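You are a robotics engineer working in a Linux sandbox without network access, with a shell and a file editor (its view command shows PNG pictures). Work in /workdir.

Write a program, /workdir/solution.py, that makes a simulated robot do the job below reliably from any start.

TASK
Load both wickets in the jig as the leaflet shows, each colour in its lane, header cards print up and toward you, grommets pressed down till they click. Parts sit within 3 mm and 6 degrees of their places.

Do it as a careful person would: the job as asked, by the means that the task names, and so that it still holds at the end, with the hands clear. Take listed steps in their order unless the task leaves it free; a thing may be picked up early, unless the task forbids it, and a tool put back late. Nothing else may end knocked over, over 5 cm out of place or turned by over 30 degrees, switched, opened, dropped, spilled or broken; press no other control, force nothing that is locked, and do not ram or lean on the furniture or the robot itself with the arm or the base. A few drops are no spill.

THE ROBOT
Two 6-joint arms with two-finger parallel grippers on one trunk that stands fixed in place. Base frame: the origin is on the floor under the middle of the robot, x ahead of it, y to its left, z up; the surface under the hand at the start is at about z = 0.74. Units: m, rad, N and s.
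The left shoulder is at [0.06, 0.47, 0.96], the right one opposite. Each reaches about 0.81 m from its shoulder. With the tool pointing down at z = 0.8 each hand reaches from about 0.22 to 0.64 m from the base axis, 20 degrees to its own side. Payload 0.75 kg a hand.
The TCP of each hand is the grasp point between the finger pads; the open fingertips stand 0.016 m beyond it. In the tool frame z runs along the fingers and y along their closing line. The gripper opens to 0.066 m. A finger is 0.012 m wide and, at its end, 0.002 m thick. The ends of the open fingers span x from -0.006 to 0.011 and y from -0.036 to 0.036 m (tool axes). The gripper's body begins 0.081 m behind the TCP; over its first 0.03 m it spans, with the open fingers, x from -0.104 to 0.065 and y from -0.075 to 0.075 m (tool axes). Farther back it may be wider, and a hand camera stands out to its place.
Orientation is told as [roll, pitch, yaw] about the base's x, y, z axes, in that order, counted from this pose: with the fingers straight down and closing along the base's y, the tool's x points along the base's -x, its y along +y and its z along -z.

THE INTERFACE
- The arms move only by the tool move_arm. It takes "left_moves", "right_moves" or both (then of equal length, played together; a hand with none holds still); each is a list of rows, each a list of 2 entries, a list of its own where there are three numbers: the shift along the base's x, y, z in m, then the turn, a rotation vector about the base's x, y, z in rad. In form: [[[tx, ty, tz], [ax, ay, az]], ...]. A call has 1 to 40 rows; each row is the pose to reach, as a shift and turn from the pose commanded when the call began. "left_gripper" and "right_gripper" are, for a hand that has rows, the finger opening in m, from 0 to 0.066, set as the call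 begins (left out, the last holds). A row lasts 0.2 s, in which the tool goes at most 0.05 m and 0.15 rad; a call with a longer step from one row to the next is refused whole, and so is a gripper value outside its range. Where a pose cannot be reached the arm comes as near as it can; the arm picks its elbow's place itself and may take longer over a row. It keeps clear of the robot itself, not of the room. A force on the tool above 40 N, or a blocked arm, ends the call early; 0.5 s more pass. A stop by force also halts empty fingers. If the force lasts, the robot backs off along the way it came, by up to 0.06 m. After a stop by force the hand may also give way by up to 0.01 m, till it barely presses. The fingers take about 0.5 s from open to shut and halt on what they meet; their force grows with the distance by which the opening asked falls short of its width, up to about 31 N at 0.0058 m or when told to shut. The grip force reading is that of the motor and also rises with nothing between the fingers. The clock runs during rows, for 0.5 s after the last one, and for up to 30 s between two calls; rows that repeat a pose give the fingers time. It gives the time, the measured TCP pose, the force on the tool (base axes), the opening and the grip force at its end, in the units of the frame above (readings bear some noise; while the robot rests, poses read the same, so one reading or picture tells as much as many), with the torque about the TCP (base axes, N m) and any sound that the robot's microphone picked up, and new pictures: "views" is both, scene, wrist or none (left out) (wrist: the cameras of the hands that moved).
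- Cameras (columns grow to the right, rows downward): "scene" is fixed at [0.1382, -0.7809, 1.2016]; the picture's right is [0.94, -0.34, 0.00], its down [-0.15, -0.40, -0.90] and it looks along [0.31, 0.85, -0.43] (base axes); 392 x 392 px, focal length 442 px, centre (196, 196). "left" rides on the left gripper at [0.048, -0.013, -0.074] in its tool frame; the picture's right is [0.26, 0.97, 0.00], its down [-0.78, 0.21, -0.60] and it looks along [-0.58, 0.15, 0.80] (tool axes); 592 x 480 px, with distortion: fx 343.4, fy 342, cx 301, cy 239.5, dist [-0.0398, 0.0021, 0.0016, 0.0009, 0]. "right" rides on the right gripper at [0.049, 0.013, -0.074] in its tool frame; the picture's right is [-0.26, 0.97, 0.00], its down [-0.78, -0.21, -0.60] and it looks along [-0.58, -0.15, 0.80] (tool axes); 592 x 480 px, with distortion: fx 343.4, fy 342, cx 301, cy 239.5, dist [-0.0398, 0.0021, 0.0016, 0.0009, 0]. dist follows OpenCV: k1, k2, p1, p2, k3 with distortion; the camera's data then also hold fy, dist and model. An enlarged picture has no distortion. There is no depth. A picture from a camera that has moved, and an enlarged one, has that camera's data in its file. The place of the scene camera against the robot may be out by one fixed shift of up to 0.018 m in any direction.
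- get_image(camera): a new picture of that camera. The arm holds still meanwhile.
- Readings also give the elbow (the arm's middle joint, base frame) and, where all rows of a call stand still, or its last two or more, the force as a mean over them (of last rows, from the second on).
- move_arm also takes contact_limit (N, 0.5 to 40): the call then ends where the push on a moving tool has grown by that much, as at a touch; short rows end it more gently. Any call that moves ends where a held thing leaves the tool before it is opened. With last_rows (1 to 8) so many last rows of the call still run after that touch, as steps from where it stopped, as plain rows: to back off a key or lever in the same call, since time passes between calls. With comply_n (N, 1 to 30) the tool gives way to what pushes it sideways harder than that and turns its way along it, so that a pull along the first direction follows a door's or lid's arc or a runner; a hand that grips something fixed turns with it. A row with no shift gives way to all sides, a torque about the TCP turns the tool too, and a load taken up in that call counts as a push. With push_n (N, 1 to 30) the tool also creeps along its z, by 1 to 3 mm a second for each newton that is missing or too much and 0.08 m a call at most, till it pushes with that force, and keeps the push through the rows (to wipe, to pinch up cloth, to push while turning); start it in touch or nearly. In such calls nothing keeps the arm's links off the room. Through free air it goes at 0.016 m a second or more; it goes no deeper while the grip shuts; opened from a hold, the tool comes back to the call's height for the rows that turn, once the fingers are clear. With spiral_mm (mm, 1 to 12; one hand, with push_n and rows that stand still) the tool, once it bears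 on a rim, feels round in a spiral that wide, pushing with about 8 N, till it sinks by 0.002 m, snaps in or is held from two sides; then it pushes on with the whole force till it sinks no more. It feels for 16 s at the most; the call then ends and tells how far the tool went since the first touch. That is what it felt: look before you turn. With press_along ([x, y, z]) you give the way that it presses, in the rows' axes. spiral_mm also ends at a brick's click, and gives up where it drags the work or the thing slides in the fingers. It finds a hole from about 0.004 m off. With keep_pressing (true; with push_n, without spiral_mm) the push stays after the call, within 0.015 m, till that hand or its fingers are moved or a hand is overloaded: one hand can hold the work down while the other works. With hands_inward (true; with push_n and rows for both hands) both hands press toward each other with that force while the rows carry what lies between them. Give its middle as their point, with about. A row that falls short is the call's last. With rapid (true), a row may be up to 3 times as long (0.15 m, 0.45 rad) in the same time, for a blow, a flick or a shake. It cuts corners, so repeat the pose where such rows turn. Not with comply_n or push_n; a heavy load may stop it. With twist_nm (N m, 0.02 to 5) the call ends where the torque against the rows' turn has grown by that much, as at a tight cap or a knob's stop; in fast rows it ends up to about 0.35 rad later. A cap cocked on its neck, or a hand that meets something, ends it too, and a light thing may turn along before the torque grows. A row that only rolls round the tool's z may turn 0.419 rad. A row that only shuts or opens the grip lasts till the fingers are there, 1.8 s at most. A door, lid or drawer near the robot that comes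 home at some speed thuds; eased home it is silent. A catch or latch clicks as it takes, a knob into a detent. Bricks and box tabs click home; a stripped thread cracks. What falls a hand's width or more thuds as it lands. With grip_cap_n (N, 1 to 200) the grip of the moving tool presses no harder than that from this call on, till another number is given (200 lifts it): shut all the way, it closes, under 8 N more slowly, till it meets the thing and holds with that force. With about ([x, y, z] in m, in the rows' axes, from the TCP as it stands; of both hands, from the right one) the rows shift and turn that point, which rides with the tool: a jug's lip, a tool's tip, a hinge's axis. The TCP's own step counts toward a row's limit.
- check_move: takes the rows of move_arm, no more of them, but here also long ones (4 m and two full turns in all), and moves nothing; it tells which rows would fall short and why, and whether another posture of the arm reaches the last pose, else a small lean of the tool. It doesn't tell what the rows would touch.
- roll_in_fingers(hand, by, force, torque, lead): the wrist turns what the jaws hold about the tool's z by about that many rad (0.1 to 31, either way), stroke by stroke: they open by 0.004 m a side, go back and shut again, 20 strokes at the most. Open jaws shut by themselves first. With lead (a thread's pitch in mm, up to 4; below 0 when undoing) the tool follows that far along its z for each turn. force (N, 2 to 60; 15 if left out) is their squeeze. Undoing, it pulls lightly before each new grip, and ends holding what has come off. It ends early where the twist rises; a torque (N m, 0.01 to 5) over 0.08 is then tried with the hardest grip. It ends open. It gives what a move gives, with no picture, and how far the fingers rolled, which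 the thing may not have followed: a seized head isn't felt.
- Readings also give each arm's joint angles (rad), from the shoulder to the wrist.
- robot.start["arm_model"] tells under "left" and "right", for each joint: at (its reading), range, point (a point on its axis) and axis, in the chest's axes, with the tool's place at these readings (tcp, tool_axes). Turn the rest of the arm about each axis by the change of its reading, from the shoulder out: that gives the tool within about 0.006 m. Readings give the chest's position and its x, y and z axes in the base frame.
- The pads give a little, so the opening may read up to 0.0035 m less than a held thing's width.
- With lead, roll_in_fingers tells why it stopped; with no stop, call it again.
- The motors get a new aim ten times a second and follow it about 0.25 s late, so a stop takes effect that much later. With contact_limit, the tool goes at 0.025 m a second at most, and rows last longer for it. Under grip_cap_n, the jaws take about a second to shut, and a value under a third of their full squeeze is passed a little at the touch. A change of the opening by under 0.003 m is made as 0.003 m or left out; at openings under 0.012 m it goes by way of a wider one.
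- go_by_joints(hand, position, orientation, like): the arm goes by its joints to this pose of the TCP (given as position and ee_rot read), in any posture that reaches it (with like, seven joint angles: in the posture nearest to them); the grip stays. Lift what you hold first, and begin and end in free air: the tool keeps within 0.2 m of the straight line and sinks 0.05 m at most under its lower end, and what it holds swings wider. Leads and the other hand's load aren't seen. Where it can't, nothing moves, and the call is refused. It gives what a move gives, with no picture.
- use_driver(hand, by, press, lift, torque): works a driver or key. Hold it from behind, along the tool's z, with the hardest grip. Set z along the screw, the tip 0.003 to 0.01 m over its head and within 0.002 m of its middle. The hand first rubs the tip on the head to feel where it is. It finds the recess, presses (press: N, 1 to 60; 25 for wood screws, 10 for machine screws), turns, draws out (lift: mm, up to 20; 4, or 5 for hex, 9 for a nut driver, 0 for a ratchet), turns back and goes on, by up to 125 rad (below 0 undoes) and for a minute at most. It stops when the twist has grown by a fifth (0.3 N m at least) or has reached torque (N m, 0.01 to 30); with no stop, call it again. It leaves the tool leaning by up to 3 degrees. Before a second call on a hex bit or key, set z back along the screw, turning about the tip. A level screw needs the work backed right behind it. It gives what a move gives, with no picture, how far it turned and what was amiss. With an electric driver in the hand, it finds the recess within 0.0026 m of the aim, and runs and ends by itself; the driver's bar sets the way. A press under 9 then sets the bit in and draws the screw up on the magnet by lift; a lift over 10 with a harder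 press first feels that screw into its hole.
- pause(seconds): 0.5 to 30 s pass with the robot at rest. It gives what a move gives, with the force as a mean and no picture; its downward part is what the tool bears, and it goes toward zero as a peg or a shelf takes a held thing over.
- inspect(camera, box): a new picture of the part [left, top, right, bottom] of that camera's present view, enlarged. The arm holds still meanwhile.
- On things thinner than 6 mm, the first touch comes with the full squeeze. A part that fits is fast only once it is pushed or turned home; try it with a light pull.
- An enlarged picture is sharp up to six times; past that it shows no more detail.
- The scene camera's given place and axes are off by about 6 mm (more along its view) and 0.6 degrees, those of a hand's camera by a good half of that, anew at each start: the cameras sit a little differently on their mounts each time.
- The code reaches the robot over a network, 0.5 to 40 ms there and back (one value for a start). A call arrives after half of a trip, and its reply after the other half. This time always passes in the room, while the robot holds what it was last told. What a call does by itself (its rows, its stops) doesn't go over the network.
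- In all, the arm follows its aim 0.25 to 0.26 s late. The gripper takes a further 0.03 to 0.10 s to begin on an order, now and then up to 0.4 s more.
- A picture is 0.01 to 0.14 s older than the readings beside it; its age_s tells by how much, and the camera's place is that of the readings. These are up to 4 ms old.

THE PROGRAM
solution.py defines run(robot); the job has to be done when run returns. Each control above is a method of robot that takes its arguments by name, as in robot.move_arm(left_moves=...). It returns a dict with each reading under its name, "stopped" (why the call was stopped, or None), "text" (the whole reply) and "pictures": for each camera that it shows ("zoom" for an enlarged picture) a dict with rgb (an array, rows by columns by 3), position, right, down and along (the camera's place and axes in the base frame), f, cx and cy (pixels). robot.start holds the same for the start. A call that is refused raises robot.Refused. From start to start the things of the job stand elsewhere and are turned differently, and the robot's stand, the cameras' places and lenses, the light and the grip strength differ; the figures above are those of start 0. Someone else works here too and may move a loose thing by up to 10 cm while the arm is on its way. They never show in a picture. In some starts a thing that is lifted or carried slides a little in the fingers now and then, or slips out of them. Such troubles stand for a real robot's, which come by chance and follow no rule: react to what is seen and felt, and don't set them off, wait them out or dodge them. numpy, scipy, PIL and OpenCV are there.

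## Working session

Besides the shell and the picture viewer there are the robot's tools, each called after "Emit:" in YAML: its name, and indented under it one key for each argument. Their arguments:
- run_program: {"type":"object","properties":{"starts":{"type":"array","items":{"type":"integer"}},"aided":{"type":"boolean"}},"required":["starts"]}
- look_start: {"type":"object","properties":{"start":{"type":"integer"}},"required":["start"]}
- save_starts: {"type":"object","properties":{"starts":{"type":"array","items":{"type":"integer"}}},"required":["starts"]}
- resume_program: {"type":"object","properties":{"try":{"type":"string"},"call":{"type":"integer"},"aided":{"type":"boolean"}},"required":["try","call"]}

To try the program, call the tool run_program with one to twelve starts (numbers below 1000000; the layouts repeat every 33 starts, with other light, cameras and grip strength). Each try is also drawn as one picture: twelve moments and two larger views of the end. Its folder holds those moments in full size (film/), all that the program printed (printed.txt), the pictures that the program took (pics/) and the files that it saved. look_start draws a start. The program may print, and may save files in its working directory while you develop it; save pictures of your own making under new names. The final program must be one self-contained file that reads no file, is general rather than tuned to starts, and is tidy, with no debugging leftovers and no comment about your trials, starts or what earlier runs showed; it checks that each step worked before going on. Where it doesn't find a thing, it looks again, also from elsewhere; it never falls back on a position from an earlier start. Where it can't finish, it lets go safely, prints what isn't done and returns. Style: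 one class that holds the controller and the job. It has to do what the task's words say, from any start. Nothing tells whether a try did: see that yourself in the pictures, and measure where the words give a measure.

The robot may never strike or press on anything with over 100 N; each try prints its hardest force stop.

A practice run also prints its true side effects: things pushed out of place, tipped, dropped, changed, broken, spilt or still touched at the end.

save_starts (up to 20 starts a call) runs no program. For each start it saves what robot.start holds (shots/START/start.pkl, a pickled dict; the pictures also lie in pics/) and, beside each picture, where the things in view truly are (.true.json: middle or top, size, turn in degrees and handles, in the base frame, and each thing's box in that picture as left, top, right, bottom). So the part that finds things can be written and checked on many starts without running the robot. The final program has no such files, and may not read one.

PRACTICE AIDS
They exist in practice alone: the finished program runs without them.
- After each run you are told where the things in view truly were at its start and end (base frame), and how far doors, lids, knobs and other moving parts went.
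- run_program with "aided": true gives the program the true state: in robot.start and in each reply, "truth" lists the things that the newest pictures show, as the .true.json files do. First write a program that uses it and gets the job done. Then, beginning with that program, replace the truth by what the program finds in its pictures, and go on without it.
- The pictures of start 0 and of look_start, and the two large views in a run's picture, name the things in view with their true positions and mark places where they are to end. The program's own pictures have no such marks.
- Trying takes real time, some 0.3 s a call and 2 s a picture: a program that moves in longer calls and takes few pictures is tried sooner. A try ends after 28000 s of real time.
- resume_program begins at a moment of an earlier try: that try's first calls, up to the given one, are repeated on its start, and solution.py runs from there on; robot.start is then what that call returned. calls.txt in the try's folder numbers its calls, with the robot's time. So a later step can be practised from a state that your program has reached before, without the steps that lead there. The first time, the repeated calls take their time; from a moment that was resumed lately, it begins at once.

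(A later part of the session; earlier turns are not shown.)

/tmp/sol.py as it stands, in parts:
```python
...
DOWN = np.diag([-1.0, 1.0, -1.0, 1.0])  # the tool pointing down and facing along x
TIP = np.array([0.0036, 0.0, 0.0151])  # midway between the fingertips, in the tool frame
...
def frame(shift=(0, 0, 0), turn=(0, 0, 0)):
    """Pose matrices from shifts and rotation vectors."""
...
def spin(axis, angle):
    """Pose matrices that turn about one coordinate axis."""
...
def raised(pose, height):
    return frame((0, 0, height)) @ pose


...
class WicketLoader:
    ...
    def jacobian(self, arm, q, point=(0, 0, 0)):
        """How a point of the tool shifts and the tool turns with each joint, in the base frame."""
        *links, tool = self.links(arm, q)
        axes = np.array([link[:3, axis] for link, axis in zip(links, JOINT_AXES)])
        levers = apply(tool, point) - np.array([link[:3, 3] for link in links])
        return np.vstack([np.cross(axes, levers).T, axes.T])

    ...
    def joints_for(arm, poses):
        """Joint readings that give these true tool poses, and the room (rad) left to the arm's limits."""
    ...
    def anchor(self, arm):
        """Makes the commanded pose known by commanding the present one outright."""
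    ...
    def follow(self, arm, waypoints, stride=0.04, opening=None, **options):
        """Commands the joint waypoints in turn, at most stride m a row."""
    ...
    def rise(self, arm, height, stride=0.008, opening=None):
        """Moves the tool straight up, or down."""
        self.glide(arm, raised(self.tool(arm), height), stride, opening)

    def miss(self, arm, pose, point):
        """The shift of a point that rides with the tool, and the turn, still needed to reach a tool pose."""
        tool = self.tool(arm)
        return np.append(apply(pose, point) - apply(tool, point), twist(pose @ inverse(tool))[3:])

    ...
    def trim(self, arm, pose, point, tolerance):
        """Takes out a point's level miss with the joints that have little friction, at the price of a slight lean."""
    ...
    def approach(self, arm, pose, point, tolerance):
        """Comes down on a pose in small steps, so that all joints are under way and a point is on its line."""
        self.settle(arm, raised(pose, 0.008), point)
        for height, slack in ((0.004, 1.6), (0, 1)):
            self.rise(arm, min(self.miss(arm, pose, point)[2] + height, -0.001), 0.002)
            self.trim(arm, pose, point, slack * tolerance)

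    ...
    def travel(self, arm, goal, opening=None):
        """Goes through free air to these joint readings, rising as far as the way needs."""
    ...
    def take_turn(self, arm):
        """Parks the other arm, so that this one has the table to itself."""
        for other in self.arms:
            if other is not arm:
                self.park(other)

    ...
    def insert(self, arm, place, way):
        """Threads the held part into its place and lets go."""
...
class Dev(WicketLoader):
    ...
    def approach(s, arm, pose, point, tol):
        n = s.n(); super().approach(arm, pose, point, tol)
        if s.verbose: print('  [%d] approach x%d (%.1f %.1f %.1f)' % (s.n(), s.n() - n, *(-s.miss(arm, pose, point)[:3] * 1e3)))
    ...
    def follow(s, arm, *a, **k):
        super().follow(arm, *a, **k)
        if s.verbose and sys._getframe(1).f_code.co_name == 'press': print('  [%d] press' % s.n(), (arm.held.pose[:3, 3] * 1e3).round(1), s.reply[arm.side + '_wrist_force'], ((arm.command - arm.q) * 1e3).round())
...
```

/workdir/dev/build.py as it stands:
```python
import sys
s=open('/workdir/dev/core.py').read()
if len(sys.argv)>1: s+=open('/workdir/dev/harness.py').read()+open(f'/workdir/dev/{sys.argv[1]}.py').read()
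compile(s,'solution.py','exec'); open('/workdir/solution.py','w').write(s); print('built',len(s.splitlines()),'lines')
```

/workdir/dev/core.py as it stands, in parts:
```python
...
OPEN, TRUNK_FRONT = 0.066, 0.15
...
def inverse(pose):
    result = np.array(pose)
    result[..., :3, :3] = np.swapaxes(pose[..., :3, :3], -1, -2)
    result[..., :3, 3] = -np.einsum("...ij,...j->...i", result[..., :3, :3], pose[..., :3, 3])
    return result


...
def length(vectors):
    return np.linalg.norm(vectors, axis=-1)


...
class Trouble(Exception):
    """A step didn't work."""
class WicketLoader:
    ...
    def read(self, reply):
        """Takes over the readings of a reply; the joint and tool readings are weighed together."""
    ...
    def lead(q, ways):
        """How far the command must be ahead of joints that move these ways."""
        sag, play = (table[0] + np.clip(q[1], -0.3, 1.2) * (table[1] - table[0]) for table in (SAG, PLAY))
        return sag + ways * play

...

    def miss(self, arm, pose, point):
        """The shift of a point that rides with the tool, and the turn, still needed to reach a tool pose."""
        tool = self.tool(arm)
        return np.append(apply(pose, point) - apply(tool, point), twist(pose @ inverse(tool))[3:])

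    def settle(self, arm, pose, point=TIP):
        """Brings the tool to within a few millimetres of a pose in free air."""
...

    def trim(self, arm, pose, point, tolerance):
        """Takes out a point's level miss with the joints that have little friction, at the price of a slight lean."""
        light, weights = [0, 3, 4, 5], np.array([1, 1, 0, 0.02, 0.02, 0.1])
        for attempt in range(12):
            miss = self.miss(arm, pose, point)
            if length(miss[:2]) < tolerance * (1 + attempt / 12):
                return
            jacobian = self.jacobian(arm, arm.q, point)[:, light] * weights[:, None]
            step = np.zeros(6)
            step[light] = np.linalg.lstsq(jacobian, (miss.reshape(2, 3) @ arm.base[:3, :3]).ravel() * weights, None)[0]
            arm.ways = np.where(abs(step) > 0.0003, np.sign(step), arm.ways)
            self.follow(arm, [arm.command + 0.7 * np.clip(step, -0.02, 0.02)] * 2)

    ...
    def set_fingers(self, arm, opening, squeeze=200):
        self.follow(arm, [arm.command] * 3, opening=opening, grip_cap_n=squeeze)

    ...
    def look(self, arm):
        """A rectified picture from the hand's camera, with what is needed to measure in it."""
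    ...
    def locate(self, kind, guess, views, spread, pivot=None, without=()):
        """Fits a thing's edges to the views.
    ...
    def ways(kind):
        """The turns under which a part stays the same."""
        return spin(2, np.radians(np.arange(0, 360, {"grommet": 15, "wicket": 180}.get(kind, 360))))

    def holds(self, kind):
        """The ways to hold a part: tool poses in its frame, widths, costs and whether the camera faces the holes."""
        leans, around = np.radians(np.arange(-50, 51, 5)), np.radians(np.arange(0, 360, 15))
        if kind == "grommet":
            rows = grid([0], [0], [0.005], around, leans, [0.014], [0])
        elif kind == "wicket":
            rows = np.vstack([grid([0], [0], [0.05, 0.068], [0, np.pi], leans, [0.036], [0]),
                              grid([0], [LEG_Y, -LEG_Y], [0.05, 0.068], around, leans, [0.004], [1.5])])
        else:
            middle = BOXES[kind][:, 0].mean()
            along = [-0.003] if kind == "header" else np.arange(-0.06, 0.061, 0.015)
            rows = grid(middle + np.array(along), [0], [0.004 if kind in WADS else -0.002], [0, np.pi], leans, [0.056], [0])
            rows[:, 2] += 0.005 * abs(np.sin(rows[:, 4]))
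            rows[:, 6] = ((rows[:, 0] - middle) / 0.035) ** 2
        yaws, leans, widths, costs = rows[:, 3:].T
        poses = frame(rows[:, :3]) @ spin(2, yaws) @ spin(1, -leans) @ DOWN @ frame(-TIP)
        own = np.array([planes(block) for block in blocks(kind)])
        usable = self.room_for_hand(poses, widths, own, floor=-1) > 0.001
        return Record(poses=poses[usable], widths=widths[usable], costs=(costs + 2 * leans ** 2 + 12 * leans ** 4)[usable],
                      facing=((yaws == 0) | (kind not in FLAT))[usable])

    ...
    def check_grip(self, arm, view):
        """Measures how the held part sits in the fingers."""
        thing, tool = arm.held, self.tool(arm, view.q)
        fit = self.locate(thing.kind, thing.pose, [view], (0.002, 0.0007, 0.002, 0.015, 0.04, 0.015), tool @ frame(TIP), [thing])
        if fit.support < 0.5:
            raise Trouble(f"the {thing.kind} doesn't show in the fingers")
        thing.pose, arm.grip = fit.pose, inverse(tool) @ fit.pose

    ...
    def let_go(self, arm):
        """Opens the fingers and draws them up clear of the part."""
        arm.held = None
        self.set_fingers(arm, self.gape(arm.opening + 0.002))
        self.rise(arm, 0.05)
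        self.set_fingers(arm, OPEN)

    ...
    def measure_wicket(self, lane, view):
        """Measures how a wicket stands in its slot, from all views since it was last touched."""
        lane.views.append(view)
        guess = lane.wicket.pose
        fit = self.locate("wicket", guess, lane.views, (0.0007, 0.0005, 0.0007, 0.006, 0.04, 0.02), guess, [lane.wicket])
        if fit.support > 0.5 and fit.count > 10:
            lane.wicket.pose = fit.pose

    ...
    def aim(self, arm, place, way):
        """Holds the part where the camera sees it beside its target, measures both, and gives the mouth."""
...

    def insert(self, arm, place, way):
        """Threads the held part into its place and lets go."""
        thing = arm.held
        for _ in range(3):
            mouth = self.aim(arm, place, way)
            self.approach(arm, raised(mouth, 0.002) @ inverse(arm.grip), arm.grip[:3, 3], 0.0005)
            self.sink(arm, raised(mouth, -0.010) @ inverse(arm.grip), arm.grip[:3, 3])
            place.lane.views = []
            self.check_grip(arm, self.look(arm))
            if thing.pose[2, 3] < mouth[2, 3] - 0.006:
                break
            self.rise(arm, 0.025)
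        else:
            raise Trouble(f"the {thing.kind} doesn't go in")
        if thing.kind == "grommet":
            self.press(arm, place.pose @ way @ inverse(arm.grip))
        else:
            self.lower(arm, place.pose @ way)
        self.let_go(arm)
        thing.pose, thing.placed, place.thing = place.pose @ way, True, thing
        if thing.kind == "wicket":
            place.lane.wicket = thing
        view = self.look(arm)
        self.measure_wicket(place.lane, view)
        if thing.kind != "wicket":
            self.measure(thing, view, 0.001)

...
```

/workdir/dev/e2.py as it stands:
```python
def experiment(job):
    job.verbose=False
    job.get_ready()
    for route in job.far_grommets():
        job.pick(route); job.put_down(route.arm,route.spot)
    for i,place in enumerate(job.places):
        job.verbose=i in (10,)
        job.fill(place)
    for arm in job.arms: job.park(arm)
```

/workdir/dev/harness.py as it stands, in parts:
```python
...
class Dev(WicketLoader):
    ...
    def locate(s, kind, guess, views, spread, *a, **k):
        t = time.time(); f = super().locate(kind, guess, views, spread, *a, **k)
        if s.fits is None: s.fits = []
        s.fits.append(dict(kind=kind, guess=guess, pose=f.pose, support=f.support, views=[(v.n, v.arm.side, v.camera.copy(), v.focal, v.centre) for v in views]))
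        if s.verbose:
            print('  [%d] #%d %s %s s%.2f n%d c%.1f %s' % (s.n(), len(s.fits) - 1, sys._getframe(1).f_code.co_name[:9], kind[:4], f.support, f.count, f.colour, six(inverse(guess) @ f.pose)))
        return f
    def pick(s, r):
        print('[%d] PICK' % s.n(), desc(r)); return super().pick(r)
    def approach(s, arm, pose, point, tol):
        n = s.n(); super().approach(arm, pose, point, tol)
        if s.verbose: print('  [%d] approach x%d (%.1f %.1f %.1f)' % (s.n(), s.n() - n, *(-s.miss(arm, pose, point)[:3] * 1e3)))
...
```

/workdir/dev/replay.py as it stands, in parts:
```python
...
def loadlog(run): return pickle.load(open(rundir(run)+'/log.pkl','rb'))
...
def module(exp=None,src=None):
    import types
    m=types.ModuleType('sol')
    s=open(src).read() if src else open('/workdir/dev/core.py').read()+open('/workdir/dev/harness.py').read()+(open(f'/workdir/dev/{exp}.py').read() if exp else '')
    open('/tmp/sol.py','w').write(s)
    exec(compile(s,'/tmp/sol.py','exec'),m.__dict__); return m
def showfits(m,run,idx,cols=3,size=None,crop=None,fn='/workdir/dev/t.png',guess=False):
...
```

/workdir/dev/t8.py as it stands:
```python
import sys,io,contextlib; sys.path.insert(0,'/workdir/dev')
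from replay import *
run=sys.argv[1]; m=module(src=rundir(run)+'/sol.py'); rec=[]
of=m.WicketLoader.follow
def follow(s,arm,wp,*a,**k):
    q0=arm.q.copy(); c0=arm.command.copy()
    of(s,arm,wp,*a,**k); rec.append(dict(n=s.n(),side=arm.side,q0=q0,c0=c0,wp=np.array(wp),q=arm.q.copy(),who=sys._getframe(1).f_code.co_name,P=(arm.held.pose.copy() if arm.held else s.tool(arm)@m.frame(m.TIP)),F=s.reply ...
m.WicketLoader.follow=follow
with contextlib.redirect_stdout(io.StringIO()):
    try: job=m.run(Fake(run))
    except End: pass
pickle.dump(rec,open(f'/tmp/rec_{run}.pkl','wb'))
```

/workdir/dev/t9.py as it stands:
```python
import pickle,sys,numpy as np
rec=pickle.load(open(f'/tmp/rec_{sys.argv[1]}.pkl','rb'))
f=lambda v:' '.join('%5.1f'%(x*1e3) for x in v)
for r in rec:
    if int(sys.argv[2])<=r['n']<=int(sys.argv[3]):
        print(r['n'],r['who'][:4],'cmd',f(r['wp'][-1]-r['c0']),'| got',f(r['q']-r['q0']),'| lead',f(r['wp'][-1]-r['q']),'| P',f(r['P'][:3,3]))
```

```bash
cd /workdir; cat > dev/e3.py <<'E'
def experiment(job):
    job.verbose=False
    rng=np.random.default_rng(1); out=[]
    for arm in job.arms: job.anchor(arm)
    for arm in job.arms:
        job.take_turn(arm)
        for trial in range(40):
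            v='ABCD'[trial%4]
            while True:
                pose=frame((rng.uniform(.48,.53),arm.outward*rng.uniform(-0.02,.07),.135))@spin(1,-np.radians(rng.uniform(10,30)))@DOWN@frame(-TIP)
                q,room=job.joints_for(arm,pose)
                if room>0.05 and q[2]>0.75: break
            job.travel(arm,job.joints_for(arm,raised(pose,0.012))[0])
            n=job.n(); job.approach(arm,pose,TIP,0.0005); n=job.n()-n
            J=job.jacobian(arm,arm.q,TIP)[:3,1]; slope=J/-J[2]
            tr=[-job.miss(arm,pose,TIP)[:3]]; z0=tr[0][2]
            for k in range(14):
                e=np.zeros(6)
                if v=='A': e[1]=0.003; job.follow(arm,[arm.command+e]*2)
                if v=='B': e[1]=0.006; job.follow(arm,[arm.command+e]*2)
                if v=='C':
                    job.trim(arm,frame(slope*(z0-tr[-1][2]))@pose,TIP,0.0005); tr.append(-job.miss(arm,pose,TIP)[:3])
                    e[1]=0.003; job.follow(arm,[arm.command+e]*2)
                if v=='D': job.rise(arm,-0.002,0.002)
                tr.append(-job.miss(arm,pose,TIP)[:3])
                if tr[-1][2]<z0-0.007: break
            out.append(dict(v=v,side=arm.side,tr=np.array(tr),slope=slope,n=n,q=arm.q))
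    job.extra=out
E
python dev/build.py e3
```

```text
built 1360 lines
```

Emit:
run_program:
  starts: [16]
  aided: true

```text
start 16: the program ran to its end; ended at 1419 s after 1271 calls; force stops 0; side effects: none; picture: runs/022_start16/film.png
truly, at the start (base frame, m): wire wicket middle [0.484, 0.156, 0.786], turned -61.0 degrees; backing card middle [0.524, 0.347, 0.756], turned -92.0 degrees; blue bag wad middle [0.371, 0.202, 0.747], turned -12.0 degrees; blue bag wad middle [0.549, 0.459, 0.747], turned 102.0 degrees; header card middle [0.676, 0.342, 0.756], turned -92.0 degrees; wire wicket middle [0.634, -0.117, 0.786], turned -115.0 degrees; backing card middle [0.386, -0.351, 0.756], turned -88.0 degrees; pink bag wad middle [0.35, -0.169, 0.747], turned -99.0 degrees; pink bag wad middle [0.399, -0.268, 0.747], turned -92.0 degrees; header card middle [0.538, -0.346, 0.756], turned -88.0 degrees; rubber grommet middle [0.626, -0.022, 0.746], turned 160.0 degrees; rubber grommet middle [0.645, 0.118, 0.746], turned -171.0 degrees; rubber grommet middle [0.6, -0.295, 0.746], turned -13.0 degrees; rubber grommet middle [0.431, -0.435, 0.746], turned -143.0 degrees; wire holder middle [0.484, 0.156, 0.753], turned -61.0 degrees; card rest middle [0.433, -0.349, 0.747], turned -88.0 degrees
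truly, at the end (base frame, m): wire wicket middle [0.484, 0.156, 0.786], turned -61.0 degrees; backing card middle [0.524, 0.347, 0.756], turned -92.0 degrees; blue bag wad middle [0.371, 0.202, 0.747], turned -12.0 degrees; blue bag wad middle [0.549, 0.459, 0.747], turned 102.0 degrees; header card middle [0.676, 0.342, 0.756], turned -92.0 degrees; wire wicket middle [0.634, -0.117, 0.786], turned -115.0 degrees; backing card middle [0.386, -0.351, 0.756], turned -88.0 degrees; pink bag wad middle [0.35, -0.169, 0.747], turned -99.0 degrees; pink bag wad middle [0.399, -0.268, 0.747], turned -92.0 degrees; header card middle [0.538, -0.346, 0.756], turned -88.0 degrees; rubber grommet middle [0.626, -0.022, 0.746], turned 160.0 degrees; rubber grommet middle [0.645, 0.118, 0.746], turned -171.0 degrees; rubber grommet middle [0.6, -0.295, 0.746], turned -13.0 degrees; wire holder middle [0.634, -0.117, 0.753], turned -115.0 degrees; wire holder middle [0.484, 0.156, 0.753], turned -61.0 degrees; leaflet middle [0.801, 0.006, 0.873], turned -86.0 degrees
calls 1272 real 388 s robot 1418 s
```

```bash
cd /workdir; cat > dev/t11.py <<'E'
import sys; sys.path.insert(0,'/workdir/dev')
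from replay import *
out=loadlog(sys.argv[1])['extra']
np.set_printoptions(precision=2,suppress=True,linewidth=200)
print('approach calls',np.mean([o['n'] for o in out]),'z0',np.percentile([o['tr'][0,2]*1e3 for o in out],[0,10,50,90,100]))
for v in sorted({o['v'] for o in out}):
    rows=[]
    for o in out:
        if o['v']!=v: continue
        tr=o['tr']*1e3; d=np.maximum.accumulate(tr[0,2]-tr[:,2])+np.arange(len(tr))*1e-6
        r=o['slope'][:2]/np.linalg.norm(o['slope'][:2]); t=np.array([-r[1],r[0]])
        dev=tr[:,:2]-(0 if v=='D' else d[:,None]*o['slope'][:2])
        rows.append([np.interp(k,d,dev@u) for k in (0,2,3.5,5) for u in (r,t)]+[len(tr),np.linalg.norm(o['slope'][:2])])
    rows=np.array(rows); print(v,'mean',rows.mean(0),'\n  std ',rows.std(0),'\n  |e|@3.5',np.sort(np.hypot(rows[:,4],rows[:,5])))
E
python dev/t11.py 022_start16
```

```text
approach calls 7.8625 z0 [-6.22 -3.96 -0.59  1.7   2.48]
A mean [-0.05 -0.03 -0.14  0.01  0.04  0.    0.24  0.02  5.8   0.14] 
  std  [0.29 0.38 0.71 0.6  0.76 0.66 0.86 0.7  1.03 0.  ] 
  |e|@3.5 [0.04 0.26 0.35 0.35 0.48 0.5  0.56 0.71 0.75 0.85 0.93 1.08 1.15 1.15 1.2  1.21 1.39 1.49 1.69 1.72]
B mean [ 0.05  0.12 -0.03  0.18  0.    0.16  0.15  0.21  3.9   0.14] 
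  std  [0.3  0.31 0.71 0.47 0.83 0.59 0.89 0.62 0.54 0.  ] 
  |e|@3.5 [0.25 0.29 0.3  0.43 0.44 0.45 0.56 0.75 0.75 0.79 0.9  0.91 1.05 1.08 1.11 1.25 1.38 1.52 1.59 2.25]
C mean [ 0.18  0.07 -0.06  0.07 -0.26  0.11  0.   -0.06 10.8   0.14] 
  std  [0.34 0.29 0.56 0.3  0.39 0.4  0.49 0.35 1.99 0.  ] 
  |e|@3.5 [0.08 0.14 0.17 0.19 0.2  0.3  0.47 0.48 0.51 0.51 0.55 0.55 0.61 0.64 0.65 0.72 0.76 0.77 1.24 1.28]
D mean [ 0.11  0.14 -0.58  0.22 -0.57  0.19 -0.58  0.2   6.65  0.14] 
  std  [0.28 0.33 0.82 0.49 0.99 0.49 0.97 0.56 0.91 0.  ] 
  |e|@3.5 [0.26 0.41 0.51 0.6  0.7  0.78 0.79 0.93 1.   1.09 1.19 1.35 1.38 1.38 1.4  1.45 1.56 1.81 2.11 2.19]
```

```bash
cd /workdir; cp runs/022_start16/solution.py runs/022_start16/sol.py; python dev/t8.py 022_start16; python dev/t9.py 022_start16 100 160 | sed 's/foll //'
```

```text
100 cmd  -0.0   0.0   0.0  -2.3   0.7  -0.7 | got  -1.7   2.4  -2.0  -0.4   5.4  -8.4 | lead  -1.8  -8.4 -14.1   1.1  -0.2   0.7 | P 504.8  26.2 129.0
101 cmd   0.0   3.0   0.0   0.0   0.0   0.0 | got  -0.1   0.2  -0.1  -0.0  -0.2  -2.0 | lead  -1.7  -5.5 -14.1   1.2  -0.0   2.7 | P 504.7  26.1 128.9
102 cmd   1.2   0.0   0.0  -2.2  -1.5   7.1 | got   0.1   0.7  -0.8  -0.2  -0.1   5.4 | lead  -0.6  -6.3 -13.3  -0.8  -1.5   4.4 | P 504.9  26.1 128.7
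103 cmd   0.0   3.0   0.0   0.0   0.0   0.0 | got  -0.0   0.6   7.7  -0.3 -10.7   0.5 | lead  -0.5  -3.8 -21.0  -0.5   9.2   4.0 | P 504.8  25.5 126.1
104 cmd   1.2   0.0   0.0  -1.2   1.6   1.2 | got   0.2   5.4 -12.2  -6.4  13.6   6.3 | lead   0.4  -9.2  -8.8   4.7  -2.7  -1.1 | P 503.9  25.6 126.0
105 cmd   1.0   0.0   0.0   2.2  -0.2  -0.1 | got   2.1   0.8  -1.3   0.5   0.8   0.5 | lead  -0.6 -10.0  -7.5   6.3  -3.7  -1.8 | P 504.9  26.5 126.0
106 cmd   0.0   3.0   0.0   0.0   0.0   0.0 | got  -0.1  -0.3   1.1  -0.2  -3.9   0.8 | lead  -0.5  -6.7  -8.5   6.5   0.2  -2.5 | P 505.2  25.9 126.0
107 cmd  -0.3   0.0   0.0   1.9   2.1  -1.0 | got   0.1   0.6   1.7   5.0   0.1  -0.8 | lead  -0.9  -7.3 -10.2   3.3   2.1  -2.7 | P 505.7  26.9 125.3
108 cmd  -0.4   0.0   0.0  -1.4   0.5  -1.0 | got  -0.1   0.2   0.1  -0.0  -0.1  -0.1 | lead  -1.3  -7.5 -10.4   2.0   2.7  -3.7 | P 505.6  26.9 125.2
109 cmd  -0.4   0.0   0.0  -1.4   0.4  -1.0 | got  -0.1   0.3   0.3   0.2   0.2  -0.2 | lead  -1.6  -7.8 -10.6   0.4   2.9  -4.5 | P 505.5  27.0 124.9
110 cmd  -0.3   0.0   0.0  -1.5  -0.1  -1.0 | got  -0.2   0.3   0.1   0.2   0.1  -2.1 | lead  -1.7  -8.1 -10.7  -1.3   2.7  -3.5 | P 505.4  27.0 124.7
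111 cmd   0.0   3.0   0.0   0.0   0.0   0.0 | got  -0.3   0.3  10.0   0.1  -2.7  -3.4 | lead  -1.4  -5.4 -20.7  -1.4   5.4  -0.1 | P 504.1  28.2 121.1
112 cmd  15.9 -208.8 256.4 -15.0 -75.4  -7.2 | got   9.9 -174.7 230.9 -16.0 -58.0  -6.6 | lead   4.6 -39.4   4.8  -0.3 -12.0  -0.6 | P 486.1  52.5 148.7
113 cmd   3.3  31.1  15.6   5.0 -20.3  -3.5 | got   6.5  -0.2  24.8  -1.5 -28.2   0.4 | lead   1.5  -8.1  -4.3   6.3  -4.0  -4.6 | P 487.6  54.9 141.4
114 cmd  -0.0   2.2   4.2   1.1  -6.0  -2.4 | got   0.1   0.3   1.8  -0.1  -5.7  -1.2 | lead   1.4  -6.2  -2.0   7.4  -4.3  -5.8 | P 487.9  54.3 140.8
115 cmd   0.0   5.4   9.8   2.6 -14.4  -5.8 | got   1.4   1.9  13.6   2.6 -16.0  -4.8 | lead  -0.1  -2.6  -5.8   7.5  -2.6  -6.9 | P 488.2  55.2 135.9
116 cmd  -3.3   0.0   0.0   5.1  -0.4  -7.2 | got   0.1   6.3  -0.4  -0.1   0.4  -1.9 | lead  -3.4  -8.9  -5.4  12.7  -3.5 -12.3 | P 487.9  55.6 132.3
117 cmd  -3.3   0.0   0.0   5.4  -2.2  -6.6 | got  -4.6   1.6  -1.6  14.3   0.9 -17.1 | lead  -2.2 -10.6  -3.8   3.8  -6.6  -1.8 | P 488.2  55.0 132.7
118 cmd  -0.1   0.0   0.0  -4.8  -1.8   5.7 | got   0.2   0.1  -0.0   0.2  -1.1   1.9 | lead  -2.5 -10.6  -3.7  -1.2  -7.3   2.0 | P 488.4  54.9 132.8
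119 cmd  -0.2   0.0   0.0  -4.9  -1.0   4.4 | got  -0.5  -0.3   3.5  -6.3 -10.8   1.3 | lead  -2.3 -10.4  -7.3   0.3   2.5   5.1 | P 487.8  52.8 131.8
120 cmd   0.1   0.0   0.0   0.1   3.5   2.3 | got   0.4   0.5   1.3  -0.5   8.6   7.6 | lead  -2.6 -10.9  -8.5   0.9  -2.6  -0.2 | P 486.8  54.8 130.6
121 cmd  -0.2   0.0   0.0   0.7  -3.8  -3.6 | got   0.2   0.1   4.2  -0.2 -10.6  -3.9 | lead  -2.9 -11.0 -12.8   1.9   4.2   0.0 | P 487.2  53.8 129.5
122 cmd  -0.0   2.0   3.0   1.0  -4.8  -2.0 | got  -0.0   0.2   0.2   0.2   0.3  -0.1 | lead  -2.9  -9.2  -9.9   2.6  -0.9  -1.9 | P 487.1  53.9 129.3
123 cmd   0.0   2.1   3.0   1.0  -4.8  -2.0 | got  -0.0   0.3   0.1   0.2  -3.1  -2.0 | lead  -2.8  -7.4  -7.0   3.3  -2.5  -1.8 | P 487.4  53.4 129.3
124 cmd   0.0   2.1   3.0   1.0  -4.8  -2.0 | got  -0.6   0.1   1.5  -0.3  -3.7  -2.9 | lead  -2.2  -5.5  -5.5   4.6  -3.6  -1.0 | P 487.3  52.7 128.9
125 cmd  -0.0   2.1   3.0   1.0  -4.8  -2.0 | got  -0.1   2.8   0.1  -0.2  -3.5  -1.9 | lead  -2.1  -6.2  -2.5   5.8  -4.8  -1.1 | P 487.4  52.2 127.4
126 cmd  -0.0   2.1   3.0   1.0  -4.8  -2.0 | got   0.6   1.8   2.5   0.3  -5.1  -0.0 | lead  -2.7  -5.9  -2.1   6.4  -4.5  -3.2 | P 487.7  52.2 125.6
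127 cmd  -0.0   2.1   2.9   1.0  -4.7  -2.0 | got  -0.2   3.9   1.6   1.4  -5.0  -2.3 | lead  -2.5  -7.7  -0.8   6.0  -4.2  -2.9 | P 487.8  52.0 123.1
128 cmd  -0.0   2.2   2.8   1.0  -4.7  -2.0 | got  -0.3   0.9   7.9   2.6  -5.9  -4.6 | lead  -2.2  -6.5  -5.8   4.4  -3.0  -0.3 | P 487.2  52.8 120.3
129 cmd  77.8 125.6 -355.9 -114.1 247.2 177.6 | got  76.5 129.0 -353.0 -105.2 247.9 168.9 | lead  -0.9  -9.9  -8.7  -4.4  -3.8   8.3 | P 524.0  60.9 147.1
130 cmd  -4.8   1.9  13.9  -2.3 -15.0   3.9 | got  -3.9   0.4  16.6  -4.1 -20.4   8.7 | lead  -1.9  -8.4 -11.4  -2.6   1.7   3.5 | P 522.0  57.9 141.8
131 cmd  -0.0   1.1   7.3   3.0  -8.1  -4.6 | got  -0.1   0.3   1.4   0.1  -4.0   0.7 | lead  -1.8  -7.6  -5.5   0.3  -2.4  -1.8 | P 522.3  57.5 141.3
132 cmd   1.2   0.0   0.0   1.6   1.4  -5.4 | got   0.2   0.2   5.4   0.4  -3.4  -7.4 | lead  -0.8  -7.7 -10.9   1.4   2.4   0.3 | P 522.1  58.0 139.5
133 cmd   1.0   0.0   0.0   1.6  -0.3  -1.3 | got   0.1  -0.3   1.6  -0.2  -2.6  -0.1 | lead   0.1  -7.4 -12.6   3.3   4.7  -0.9 | P 522.2  57.8 139.3
134 cmd   1.0   0.0   0.0   1.8   0.4  -1.5 | got   0.4   0.2   0.2  -0.3   0.3   0.2 | lead   0.7  -7.7 -12.7   5.4   4.9  -2.6 | P 522.2  58.0 139.0
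135 cmd   0.7   0.0   0.0   2.1   0.0  -1.7 | got   1.4   0.5   1.3   0.6  -0.6  -0.6 | lead   0.0  -8.1 -14.0   6.8   5.5  -3.7 | P 522.7  58.9 138.4
136 cmd   0.0   1.5   8.3   0.8 -10.1  -2.6 | got   0.0  -0.6  19.8  -0.3 -14.2   0.1 | lead   0.0  -6.0 -25.5   7.9   9.6  -6.4 | P 521.5  59.8 132.5
137 cmd  -0.3   0.0   0.0   3.1  -5.4  -5.7 | got   0.1   0.1   0.1  -0.1  -0.1  -4.8 | lead  -0.3  -6.0 -25.6  11.1   4.3  -7.2 | P 521.5  59.8 132.5
138 cmd  -0.3   0.0   0.0   3.2  -5.5  -2.3 | got   0.2   0.5  -0.0   5.0  -4.0  -7.6 | lead  -0.8  -6.5 -25.6   9.2   2.8  -2.0 | P 522.8  59.9 132.6
139 cmd  -0.4   0.0   0.0  -0.3  -2.8   2.9 | got   0.0   0.4  -1.2   2.5  -3.8   0.7 | lead  -1.2  -7.0 -24.4   6.4   3.8   0.3 | P 523.9  59.4 133.0
140 cmd  -0.4   0.0   0.0  -2.1   0.6   2.7 | got   0.0   0.5  -1.0  -0.0  -2.6  -1.9 | lead  -1.7  -7.5 -23.4   4.4   7.0   4.8 | P 524.3  58.9 133.2
141 cmd  -0.4   0.0   0.0  -2.1   3.0   4.2 | got  -0.3   0.2  -0.4  -1.8   3.4   9.9 | lead  -1.8  -7.7 -23.0   4.0   6.6  -0.9 | P 523.5  59.0 132.9
142 cmd   0.0   3.0   0.0   0.0   0.0   0.0 | got   0.3  -0.3   0.2  -0.8  -3.6   0.3 | lead  -2.0  -4.3 -23.3   4.8  10.3  -1.1 | P 524.0  58.5 133.2
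143 cmd   0.0   3.0   0.0   0.0   0.0   0.0 | got  -0.0   3.7  -4.2   2.4   4.5   0.1 | lead  -2.0  -5.1 -19.1   2.4   5.8  -1.3 | P 524.2  59.0 132.2
144 cmd   0.0   3.0   0.0   0.0   0.0   0.0 | got   0.0   0.1  -0.1   0.0  -0.8   0.0 | lead  -2.0  -2.2 -19.0   2.4   6.6  -1.3 | P 524.3  58.9 132.2
145 cmd   0.0   3.0   0.0   0.0   0.0   0.0 | got  -0.1   8.0  -1.3   0.7   3.1  -2.0 | lead  -1.9  -7.2 -17.7   1.7   3.5   0.7 | P 523.7  59.8 127.6
146 cmd   0.0   3.0   0.0   0.0   0.0   0.0 | got  -0.1   0.5   0.5   0.8  -7.0  -0.3 | lead  -1.9  -4.6 -18.2   0.9  10.6   1.0 | P 524.6  58.8 127.5
147 cmd   0.0   3.0   0.0   0.0   0.0   0.0 | got  -0.1   7.8  -6.0  -0.4  10.6   0.3 | lead  -1.7  -9.5 -12.2   1.3   0.0   0.7 | P 523.5  59.9 124.3
148 cmd -99.7 -156.3 203.6 130.5 -114.8 -167.5 | got -100.8 -126.4 195.8 119.2 -115.6 -156.8 | lead  -0.6 -39.4  -4.5  12.5   0.8 -10.0 | P 488.9  35.8 145.8
149 cmd   3.3  32.3   6.6  13.2  -7.4 -13.3 | got   4.1   1.5   3.5  15.8  -5.1 -15.7 | lead  -1.3  -8.5  -1.4   9.9  -1.5  -7.6 | P 492.9  39.0 145.1
150 cmd  -6.0   1.5   3.1  -5.0  -2.3   4.8 | got  -2.6   1.4   5.8   1.6  -1.3  -2.5 | lead  -4.7  -8.4  -4.1   3.2  -2.5  -0.4 | P 491.2  39.0 142.4
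151 cmd   0.0   2.9   6.1   4.0  -8.3  -6.2 | got  -0.2   2.6   0.9   0.3  -3.3  -0.3 | lead  -4.5  -8.2   1.1   7.0  -7.4  -6.3 | P 491.3  38.6 140.7
152 cmd  -0.4   0.0   0.0  -2.5  -2.0   1.9 | got  -1.1   3.6   4.4  -0.4  -4.1   0.0 | lead  -3.8 -11.7  -3.3   4.9  -5.3  -4.4 | P 490.3  38.5 137.1
153 cmd   0.3   0.0   0.0  -1.3  -3.7  -0.2 | got  -0.1   0.5   2.0  -0.1  -5.0  -4.3 | lead  -3.4 -12.2  -5.3   3.7  -4.0  -0.3 | P 490.4  37.9 136.4
154 cmd  -0.0   1.2   2.3   3.1  -3.3  -3.9 | got  -0.1   0.9  -0.5   0.5   0.6  -0.2 | lead  -3.3 -11.9  -2.5   6.2  -7.9  -4.1 | P 490.4  38.0 136.0
155 cmd   0.5   0.0   0.0  -1.3  -2.2   2.2 | got  -0.2  -0.0   9.8   3.4 -15.5   0.1 | lead  -2.6 -11.9 -12.3   1.6   5.4  -2.0 | P 490.8  37.3 133.6
156 cmd   0.0   6.0   0.0   0.0   0.0   0.0 | got   0.5   0.3   2.5  -0.1  -4.1  -4.5 | lead  -3.1  -6.2 -14.7   1.7   9.5   2.5 | P 491.0  37.3 132.7
157 cmd   0.0   6.0   0.0   0.0   0.0   0.0 | got  -0.3   3.1  -0.1   0.2   5.1   0.2 | lead  -2.8  -3.3 -14.6   1.5   4.4   2.3 | P 490.3  38.3 130.6
158 cmd   0.0   6.0   0.0   0.0   0.0   0.0 | got  -0.3   3.1   1.9   0.9  -6.2  -4.1 | lead  -2.4  -0.4 -16.5   0.6  10.6   6.4 | P 490.4  37.7 128.4
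159 cmd   0.0   6.0   0.0   0.0   0.0   0.0 | got   0.5  11.6  -0.2  -0.8   6.3   5.5 | lead  -2.9  -6.0 -16.3   1.3   4.4   0.9 | P 489.2  39.8 121.1
160 cmd -19.5 -114.6  94.2  45.6 -35.3 -50.5 | got -21.1 -85.8  89.3  39.4 -33.3 -48.2 | lead  -1.3 -34.9 -11.4   7.5   2.3  -1.3 | P 479.6  40.7 145.8
```

```bash
cd /workdir; python - <<'E'
import sys; sys.path.insert(0,'/workdir/dev')
from replay import *
L=loadlog('021_start16')['log']
print([ (t['name'] if 'name' in t else t) for t in L[0][2]['truth']][:30])
print(L[494][2]['truth'][:3])
for n in (0,454,487,494,511):
    print(n,[(t.get('name'),t.get('middle'),t.get('turn_deg',t.get('turn'))) for t in L[n][2]['truth'] if any(k in str(t.get('name')) for k in ('jig','wicket','header'))])
E
cat dev/stats.py | head -30
```

```text
['wire wicket', 'backing card', 'blue bag wad', 'blue bag wad', 'header card', 'wire wicket', 'backing card', 'pink bag wad', 'pink bag wad', 'header card', 'rubber grommet', 'rubber grommet', 'rubber grommet', 'rubber grommet', 'wire holder', 'card rest']
[{'name': 'wire wicket', 'centre': [0.53, 0.053, 0.787], 'size': [0.036, 0.004, 0.082], 'yaw': -90.0, 'tilt': 3, 'foot_top_z': [0.745, 0.829]}, {'name': 'backing card', 'centre': [0.453, 0.052, 0.768], 'size': [0.056, 0.186, 0.004], 'yaw': -90.0, 'tilt': 0, 'foot_top_z': [0.766, 0.77]}, {'name': 'blue bag wad', 'centre': [0.453, 0.052, 0.777], 'size': [0.056, 0.186, 0.014], 'yaw': -90.0, 'tilt': 0, 'foot_top_z': [0.77, 0.784]}]
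0 [('wire wicket', None, None), ('header card', None, None), ('wire wicket', None, None), ('header card', None, None)]
454 [('wire wicket', None, None), ('header card', None, None), ('wire wicket', None, None), ('header card', None, None)]
487 [('wire wicket', None, None), ('header card', None, None), ('wire wicket', None, None), ('header card', None, None)]
494 [('wire wicket', None, None), ('header card', None, None), ('wire wicket', None, None), ('header card', None, None)]
511 [('wire wicket', None, None), ('header card', None, None), ('wire wicket', None, None), ('header card', None, None)]
import json, numpy as np
names=set()
for s in range(33):
    T={}
    for c in ['scene','left','right']:
        for t in json.load(open(f'shots/{s}/pics/000_{c}.true.json'))['things']:
            T[(t['name'],tuple(t['centre']))]=t
    out=[]
    for n in ['wire wicket','backing card','header card','blue bag wad','pink bag wad','rubber grommet']:
        out.append(n.split()[0][:4]+':'+' '.join('(%d,%d%s)'%(t['centre'][0]*1000,t['centre'][1]*1000,'' if 'gro' in n else ',%d'%((t['yaw']+90+180)%360-180)) for k,t in T.items() if k[0]==n))
    print(s,' '.join(out))
    names|={(k[0],tuple(t['size']),tuple(t['foot_top_z']),t['tilt']) for k,t in T.items()}
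for n in sorted(names): print(n)
```

```bash
cd /workdir; python - <<'E'
import sys; sys.path.insert(0,'/workdir/dev')
from replay import *
L=loadlog('021_start16')['log']
for n in range(len(L)):
    if n>150 and L[n][2].get('pictures'):
        print(n,[(t['name'][:4],[round(1000*x) for x in t['centre']],t['yaw'],t['tilt']) for t in L[n][2]['truth'] if any(k in t['name'] for k in ('wicket','header')) and abs(t['centre'][0]-.53)<.04 and 0<t['centre'][1]<.08]) if n>440 else 0
print({t['name'] for l in L for t in l[2].get('truth',[])})
E
cat > dev/t10.py <<'E'
import sys; sys.path.insert(0,'/workdir/dev')
from replay import *
run='021_start16'; m=module(src='/workdir/runs/021_start16/solution.py')
showfits(m,run,[148,149,150],cols=3,crop=(260,(0,0,0.0)))
E
python dev/t10.py
```

```text
448 [('wire', [530, 52, 786], -91.0, 0)]
454 [('wire', [530, 52, 786], -91.0, 0)]
460 []
463 []
472 []
475 [('wire', [530, 52, 786], -91.0, 0), ('head', [493, 54, 813], -91.0, 0)]
487 [('wire', [530, 52, 786], -91.0, 0), ('head', [524, 53, 819], -90.0, 0)]
494 [('wire', [530, 53, 787], -90.0, 3), ('head', [525, 55, 800], -87.0, 0)]
499 [('wire', [530, 53, 787], -90.0, 3), ('head', [525, 55, 800], -87.0, 0)]
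500 [('wire', [530, 53, 787], -90.0, 3), ('head', [525, 55, 800], -87.0, 0)]
508 [('wire', [530, 53, 787], -90.0, 3), ('head', [525, 55, 800], -87.0, 0)]
511 [('wire', [530, 53, 787], -90.0, 3), ('head', [525, 55, 800], -87.0, 0)]
525 [('wire', [530, 53, 787], -90.0, 3), ('head', [525, 55, 800], -87.0, 0)]
{'card rest', 'wire wicket', 'folded teal t-shirt', 'rubber grommet', 'header card', 'wire holder', 'backing card', 'blue bag wad', 'leaflet', 'pink bag wad'}
```

View /workdir/dev/t.png

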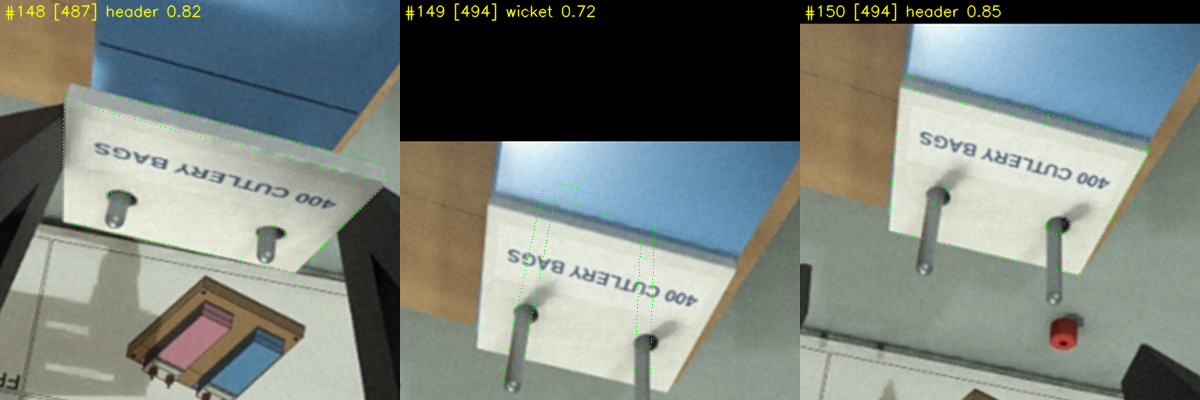

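```bash
cd /workdir; sed -n 486,494p runs/021_start16/calls.txt | cut -c1-150; python - <<'E'
import sys; sys.path.insert(0,'/workdir/dev')
from replay import *
L=loadlog('021_start16')['log']
calls=[(l[0],l[1]) for l in L[488:494]]
open('/workdir/solution.py','w').write('''
import numpy as np
calls=%r
def run(robot):
    for name,k in calls:
        r=getattr(robot,name)(**dict(k,views='both'))
        print(len(k['left_moves']),k.get('left_gripper'),r['left_position'],r['left_gripper_width'],r['left_wrist_force'],[(t['name'][:4],[round(1000*x) for x in t['centre']],t['yaw'],t['tilt']) for t in r['truth'] if any(k in t['name'] for k in ('wicket','header')) and abs(t['centre'][0]-.53)<.04 and 0<t['centre'][1]<.08])
'''%calls)
E
```

```text
486 812.6 s move_arm
487 813.4 s move_arm
488 815.2 s move_arm
489 816.1 s move_arm
490 817.8 s move_arm
491 819.6 s move_arm
492 822.1 s move_arm
493 823.2 s move_arm
494 824.0 s move_arm
```

Emit:
resume_program:
  try: "021_start16"
  call: 487
  aided: true

```text
start 16: the program ran to its end; ended at 823 s after 6 calls; force stops 0; side effects: none; picture: runs/023_start16/film.png
truly, at the start (base frame, m): wire wicket middle [0.484, 0.156, 0.786], turned -61.0 degrees; backing card middle [0.524, 0.347, 0.756], turned -92.0 degrees; blue bag wad middle [0.371, 0.202, 0.747], turned -12.0 degrees; blue bag wad middle [0.549, 0.459, 0.747], turned 102.0 degrees; header card middle [0.676, 0.342, 0.756], turned -92.0 degrees; wire wicket middle [0.634, -0.117, 0.786], turned -115.0 degrees; backing card middle [0.386, -0.351, 0.756], turned -88.0 degrees; pink bag wad middle [0.35, -0.169, 0.747], turned -99.0 degrees; pink bag wad middle [0.399, -0.268, 0.747], turned -92.0 degrees; header card middle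 [0.538, -0.346, 0.756], turned -88.0 degrees; rubber grommet middle [0.626, -0.022, 0.746], turned 160.0 degrees; rubber grommet middle [0.645, 0.118, 0.746], turned -171.0 degrees; rubber grommet middle [0.6, -0.295, 0.746], turned -13.0 degrees; rubber grommet middle [0.431, -0.435, 0.746], turned -143.0 degrees; wire holder middle [0.484, 0.156, 0.753], turned -61.0 degrees; card rest middle [0.433, -0.349, 0.747], turned -88.0 degrees
truly, at the end (base frame, m): wire wicket middle [0.53, 0.052, 0.786], turned -91.0 degrees; blue bag wad middle [0.452, 0.052, 0.791], turned -90.0 degrees; header card middle [0.525, 0.052, 0.8], turned -90.0 degrees; wire wicket middle [0.53, -0.052, 0.786], turned -90.0 degrees; backing card middle [0.453, -0.053, 0.768], turned -90.0 degrees; pink bag wad middle [0.452, -0.052, 0.777], turned -90.0 degrees; pink bag wad middle [0.453, -0.052, 0.791], turned -90.0 degrees; header card middle [0.538, -0.346, 0.756], turned -88.0 degrees; rubber grommet middle [0.645, 0.118, 0.746], turned -171.0 degrees; rubber grommet middle [0.431, -0.435, 0.746], turned -143.0 degrees; wire holder middle [0.484, 0.157, 0.753], turned -61.0 degrees; wire holder middle [0.634, -0.117, 0.753], turned -114.0 degrees; leaflet middle [0.801, 0.006, 0.873], turned -86.0 degrees; card rest middle [0.571, 0.346, 0.747], turned -92.0 degrees; card rest middle [0.433, -0.349, 0.747], turned -88.0 degrees
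6 None [0.5164, 0.0484, 0.8231] 0.0554 [-4.1, 3.5, 2.5] [('wire', [530, 52, 786], -91.0, 0), ('head', [526, 52, 811], -90.0, 1)]
2 None [0.5156, 0.0476, 0.8232] 0.0554 [-3.1, 3.5, 1.4] [('wire', [530, 52, 786], -91.0, 0), ('head', [525, 51, 811], -90.0, 1)]
6 None [0.5152, 0.0476, 0.8201] 0.0554 [-0.2, 1.9, 2.2] [('wire', [530, 52, 786], -91.0, 0), ('head', [525, 51, 808], -90.0, 1)]
3 0.066 [0.5147, 0.049, 0.8162] 0.066 [-6.3, 6.9, 1.3] [('wire', [530, 52, 786], -91.0, 0), ('head', [525, 52, 800], -90.0, 0)]
10 None [0.5146, 0.0489, 0.8654] 0.066 [2.1, -1.9, -4.4] [('wire', [530, 52, 786], -91.0, 0), ('head', [525, 52, 800], -90.0, 0)]
3 0.066 [0.5147, 0.049, 0.8678] 0.066 [0.4, 0.3, -2.6] [('wire', [530, 52, 786], -91.0, 0), ('head', [525, 52, 800], -90.0, 0)]
```

```bash
cd /workdir; python - <<'E'
import re
s=open('dev/core.py').read()
def rep(a,b,cnt=1):
    global s
    assert s.count(a)>=1,a
    s=s.replace(a,b) if cnt==0 else s.replace(a,b,cnt)
rep('''    def miss(self, arm, pose, point):''','''    def nod(self, arm, height):
        """Lifts or lowers the tool by the shoulder alone, so that the shoulder's friction can't throw it off sideways."""
        before, step = self.lead(arm.q, arm.ways), np.zeros(6)
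        step[1] = height / self.jacobian(arm, arm.q)[2, 1]
        arm.ways[1] = np.sign(step[1])
        self.follow(arm, [arm.command + step + self.lead(arm.q, arm.ways) - before] * 2, 0.008)

    def miss(self, arm, pose, point):''')
rep('''    def trim(self, arm, pose, point, tolerance):''','''    def trim(self, arm, pose, point, tolerance, attempts=12):''')
rep('''        for attempt in range(12):
            miss = self.miss(arm, pose, point)
            if length(miss[:2])''','''        for attempt in range(attempts):
            miss = self.miss(arm, pose, point)
            if length(miss[:2])''')
rep('''along = [-0.003] if kind == "header"''','''along = [0.004] if kind == "header"''')
rep('''        fit = self.locate(thing.kind, thing.pose, [view], (0.002, 0.0007, 0.002, 0.015, 0.04, 0.015), tool @ frame(TIP), [thing])
        if fit.support < 0.5:
''','''        fits = []
        for spread in ((0.002, 0.0007, 0.002, 0.015, 0.04, 0.015), (0.005, 0.001, 0.005, 0.04, 0.25, 0.04)):
            fits.append(self.locate(thing.kind, thing.pose, [view], spread, tool @ frame(TIP), [thing]))
            if fits[0].support > 0.75:
                break
        fit = max(fits, key=lambda fit: fit.merit)
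        if fit.support < 0.5:
''')
rep('''        self.rise(arm, 0.05)
        self.set_fingers(arm, OPEN)''','''        self.nod(arm, 0.006)
        self.rise(arm, 0.045)
        self.set_fingers(arm, OPEN)''')
rep('''(0.0007, 0.0005, 0.0007, 0.006, 0.04, 0.02)''','''(0.0007, 0.0005, 0.0007, 0.02, 0.04, 0.02)''')
a=s.index('    def insert(self'); b=s.index('        if thing.kind == "grommet":\n            self.press')
s=s[:a]+'''    def thread(self, arm, mouth):
        """Feeds the held part through its mouth in short steps, kept on its line till it is guided or stalls."""
        pose, point = mouth @ inverse(arm.grip), arm.grip[:3, 3]
        self.settle(arm, raised(pose, 0.008), point)
        arc = arm.base[:3, :3] @ self.jacobian(arm, arm.q, point)[:3, 1]
        lowest, stalls = np.inf, 0
        while stalls < 5:
            height = -self.miss(arm, pose, point)[2]
            if height < -0.005:
                return
            lowest, stalls = (height, 0) if height < lowest - 0.0005 else (lowest, stalls + 1)
            if height > -0.002:
                line = frame(arc / arc[2] * (height + 0.001)) @ pose
                self.trim(arm, line, point, 0.0005 + 0.1 * max(height - 0.002, 0), 8 if height > 0.001 else 1)
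            self.nod(arm, -0.002)

    def insert(self, arm, place, way):
        """Threads the held part into its place and lets go."""
        thing = arm.held
        for _ in range(8):
            mouth = self.aim(arm, place, way)
            self.thread(arm, mouth)
            place.lane.views = []
            self.check_grip(arm, self.look(arm))
            if thing.pose[2, 3] < mouth[2, 3] - 0.003:
                break
            self.nod(arm, 0.012)
            self.rise(arm, 0.012)
        else:
            raise Trouble(f"the {thing.kind} doesn't go in")
'''+s[b:]
open('dev/core.py','w').write(s)
h=open('dev/harness.py').read()
h=h.replace('''    def approach(s, arm''','''    def thread(s, arm, mouth):
        n = s.n(); super().thread(arm, mouth)
        print('  [%d] thread x%d (%.1f %.1f %.1f)' % (s.n(), s.n() - n, *((arm.held.pose - mouth)[:3, 3] * 1e3)))
    def approach(s, arm''')
open('dev/harness.py','w').write(h)
e=open('dev/e2.py').read().replace('i in (10,)','i in (10,11)')
open('dev/e2.py','w').write(e)
E
python dev/build.py e2
```

```text
built 1373 lines
```

Emit:
run_program:
  starts: [16]
  aided: true

```text
start 16: the program ran to its end; ended at 148 s after 73 calls; force stops 0; side effects: none; picture: runs/024_start16/film.png
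truly, at the start (base frame, m): wire wicket middle [0.484, 0.156, 0.786], turned -61.0 degrees; backing card middle [0.524, 0.347, 0.756], turned -92.0 degrees; blue bag wad middle [0.371, 0.202, 0.747], turned -12.0 degrees; blue bag wad middle [0.549, 0.459, 0.747], turned 102.0 degrees; header card middle [0.676, 0.342, 0.756], turned -92.0 degrees; wire wicket middle [0.634, -0.117, 0.786], turned -115.0 degrees; backing card middle [0.386, -0.351, 0.756], turned -88.0 degrees; pink bag wad middle [0.35, -0.169, 0.747], turned -99.0 degrees; pink bag wad middle [0.399, -0.268, 0.747], turned -92.0 degrees; header card middle [0.538, -0.346, 0.756], turned -88.0 degrees; rubber grommet middle [0.626, -0.022, 0.746], turned 160.0 degrees; rubber grommet middle [0.645, 0.118, 0.746], turned -171.0 degrees; rubber grommet middle [0.6, -0.295, 0.746], turned -13.0 degrees; rubber grommet middle [0.431, -0.435, 0.746], turned -143.0 degrees; wire holder middle [0.484, 0.156, 0.753], turned -61.0 degrees; card rest middle [0.433, -0.349, 0.747], turned -88.0 degrees
truly, at the end (base frame, m): backing card middle [0.524, 0.347, 0.756], turned -92.0 degrees; blue bag wad middle [0.371, 0.202, 0.747], turned -12.0 degrees; blue bag wad middle [0.549, 0.459, 0.747], turned 102.0 degrees; header card middle [0.676, 0.342, 0.756], turned -92.0 degrees; wire wicket middle [0.634, -0.117, 0.786], turned -115.0 degrees; backing card middle [0.386, -0.351, 0.756], turned -88.0 degrees; pink bag wad middle [0.35, -0.169, 0.747], turned -99.0 degrees; pink bag wad middle [0.399, -0.268, 0.747], turned -92.0 degrees; header card middle [0.538, -0.346, 0.756], turned -88.0 degrees; rubber grommet middle [0.68, -0.036, 0.746], turned 154.0 degrees; rubber grommet middle [0.645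, 0.118, 0.746], turned -171.0 degrees; wire holder middle [0.634, -0.117, 0.753], turned -115.0 degrees; leaflet middle [0.801, 0.006, 0.873], turned -86.0 degrees; wire holder middle [0.484, 0.156, 0.753], turned -61.0 degrees; card rest middle [0.433, -0.349, 0.747], turned -88.0 degrees; card rest middle [0.571, 0.346, 0.747], turned -92.0 degrees
[70] PICK grom r c11.0 y30 l40 at(0,0,5) VIA(-278,-37,0,86)
Traceback (most recent call last):
  File "solution.py", line 1359, in run
    try: experiment(job)
         ~~~~~~~~~~^^^^^
  File "solution.py", line 1369, in experiment
    job.pick(route); job.put_down(route.arm,route.spot)
    ~~~~~~~~^^^^^^^
  File "solution.py", line 1339, in pick
    print('[%d] PICK' % s.n(), desc(r)); return super().pick(r)
                                                ~~~~~~~~~~~~^^^
  File "solution.py", line 1093, in pick
    raise Trouble(f"the {thing.kind} isn't where it was")
<run_path>.Trouble: the grommet isn't where it was

calls 74 real 74 s robot 148 s
```

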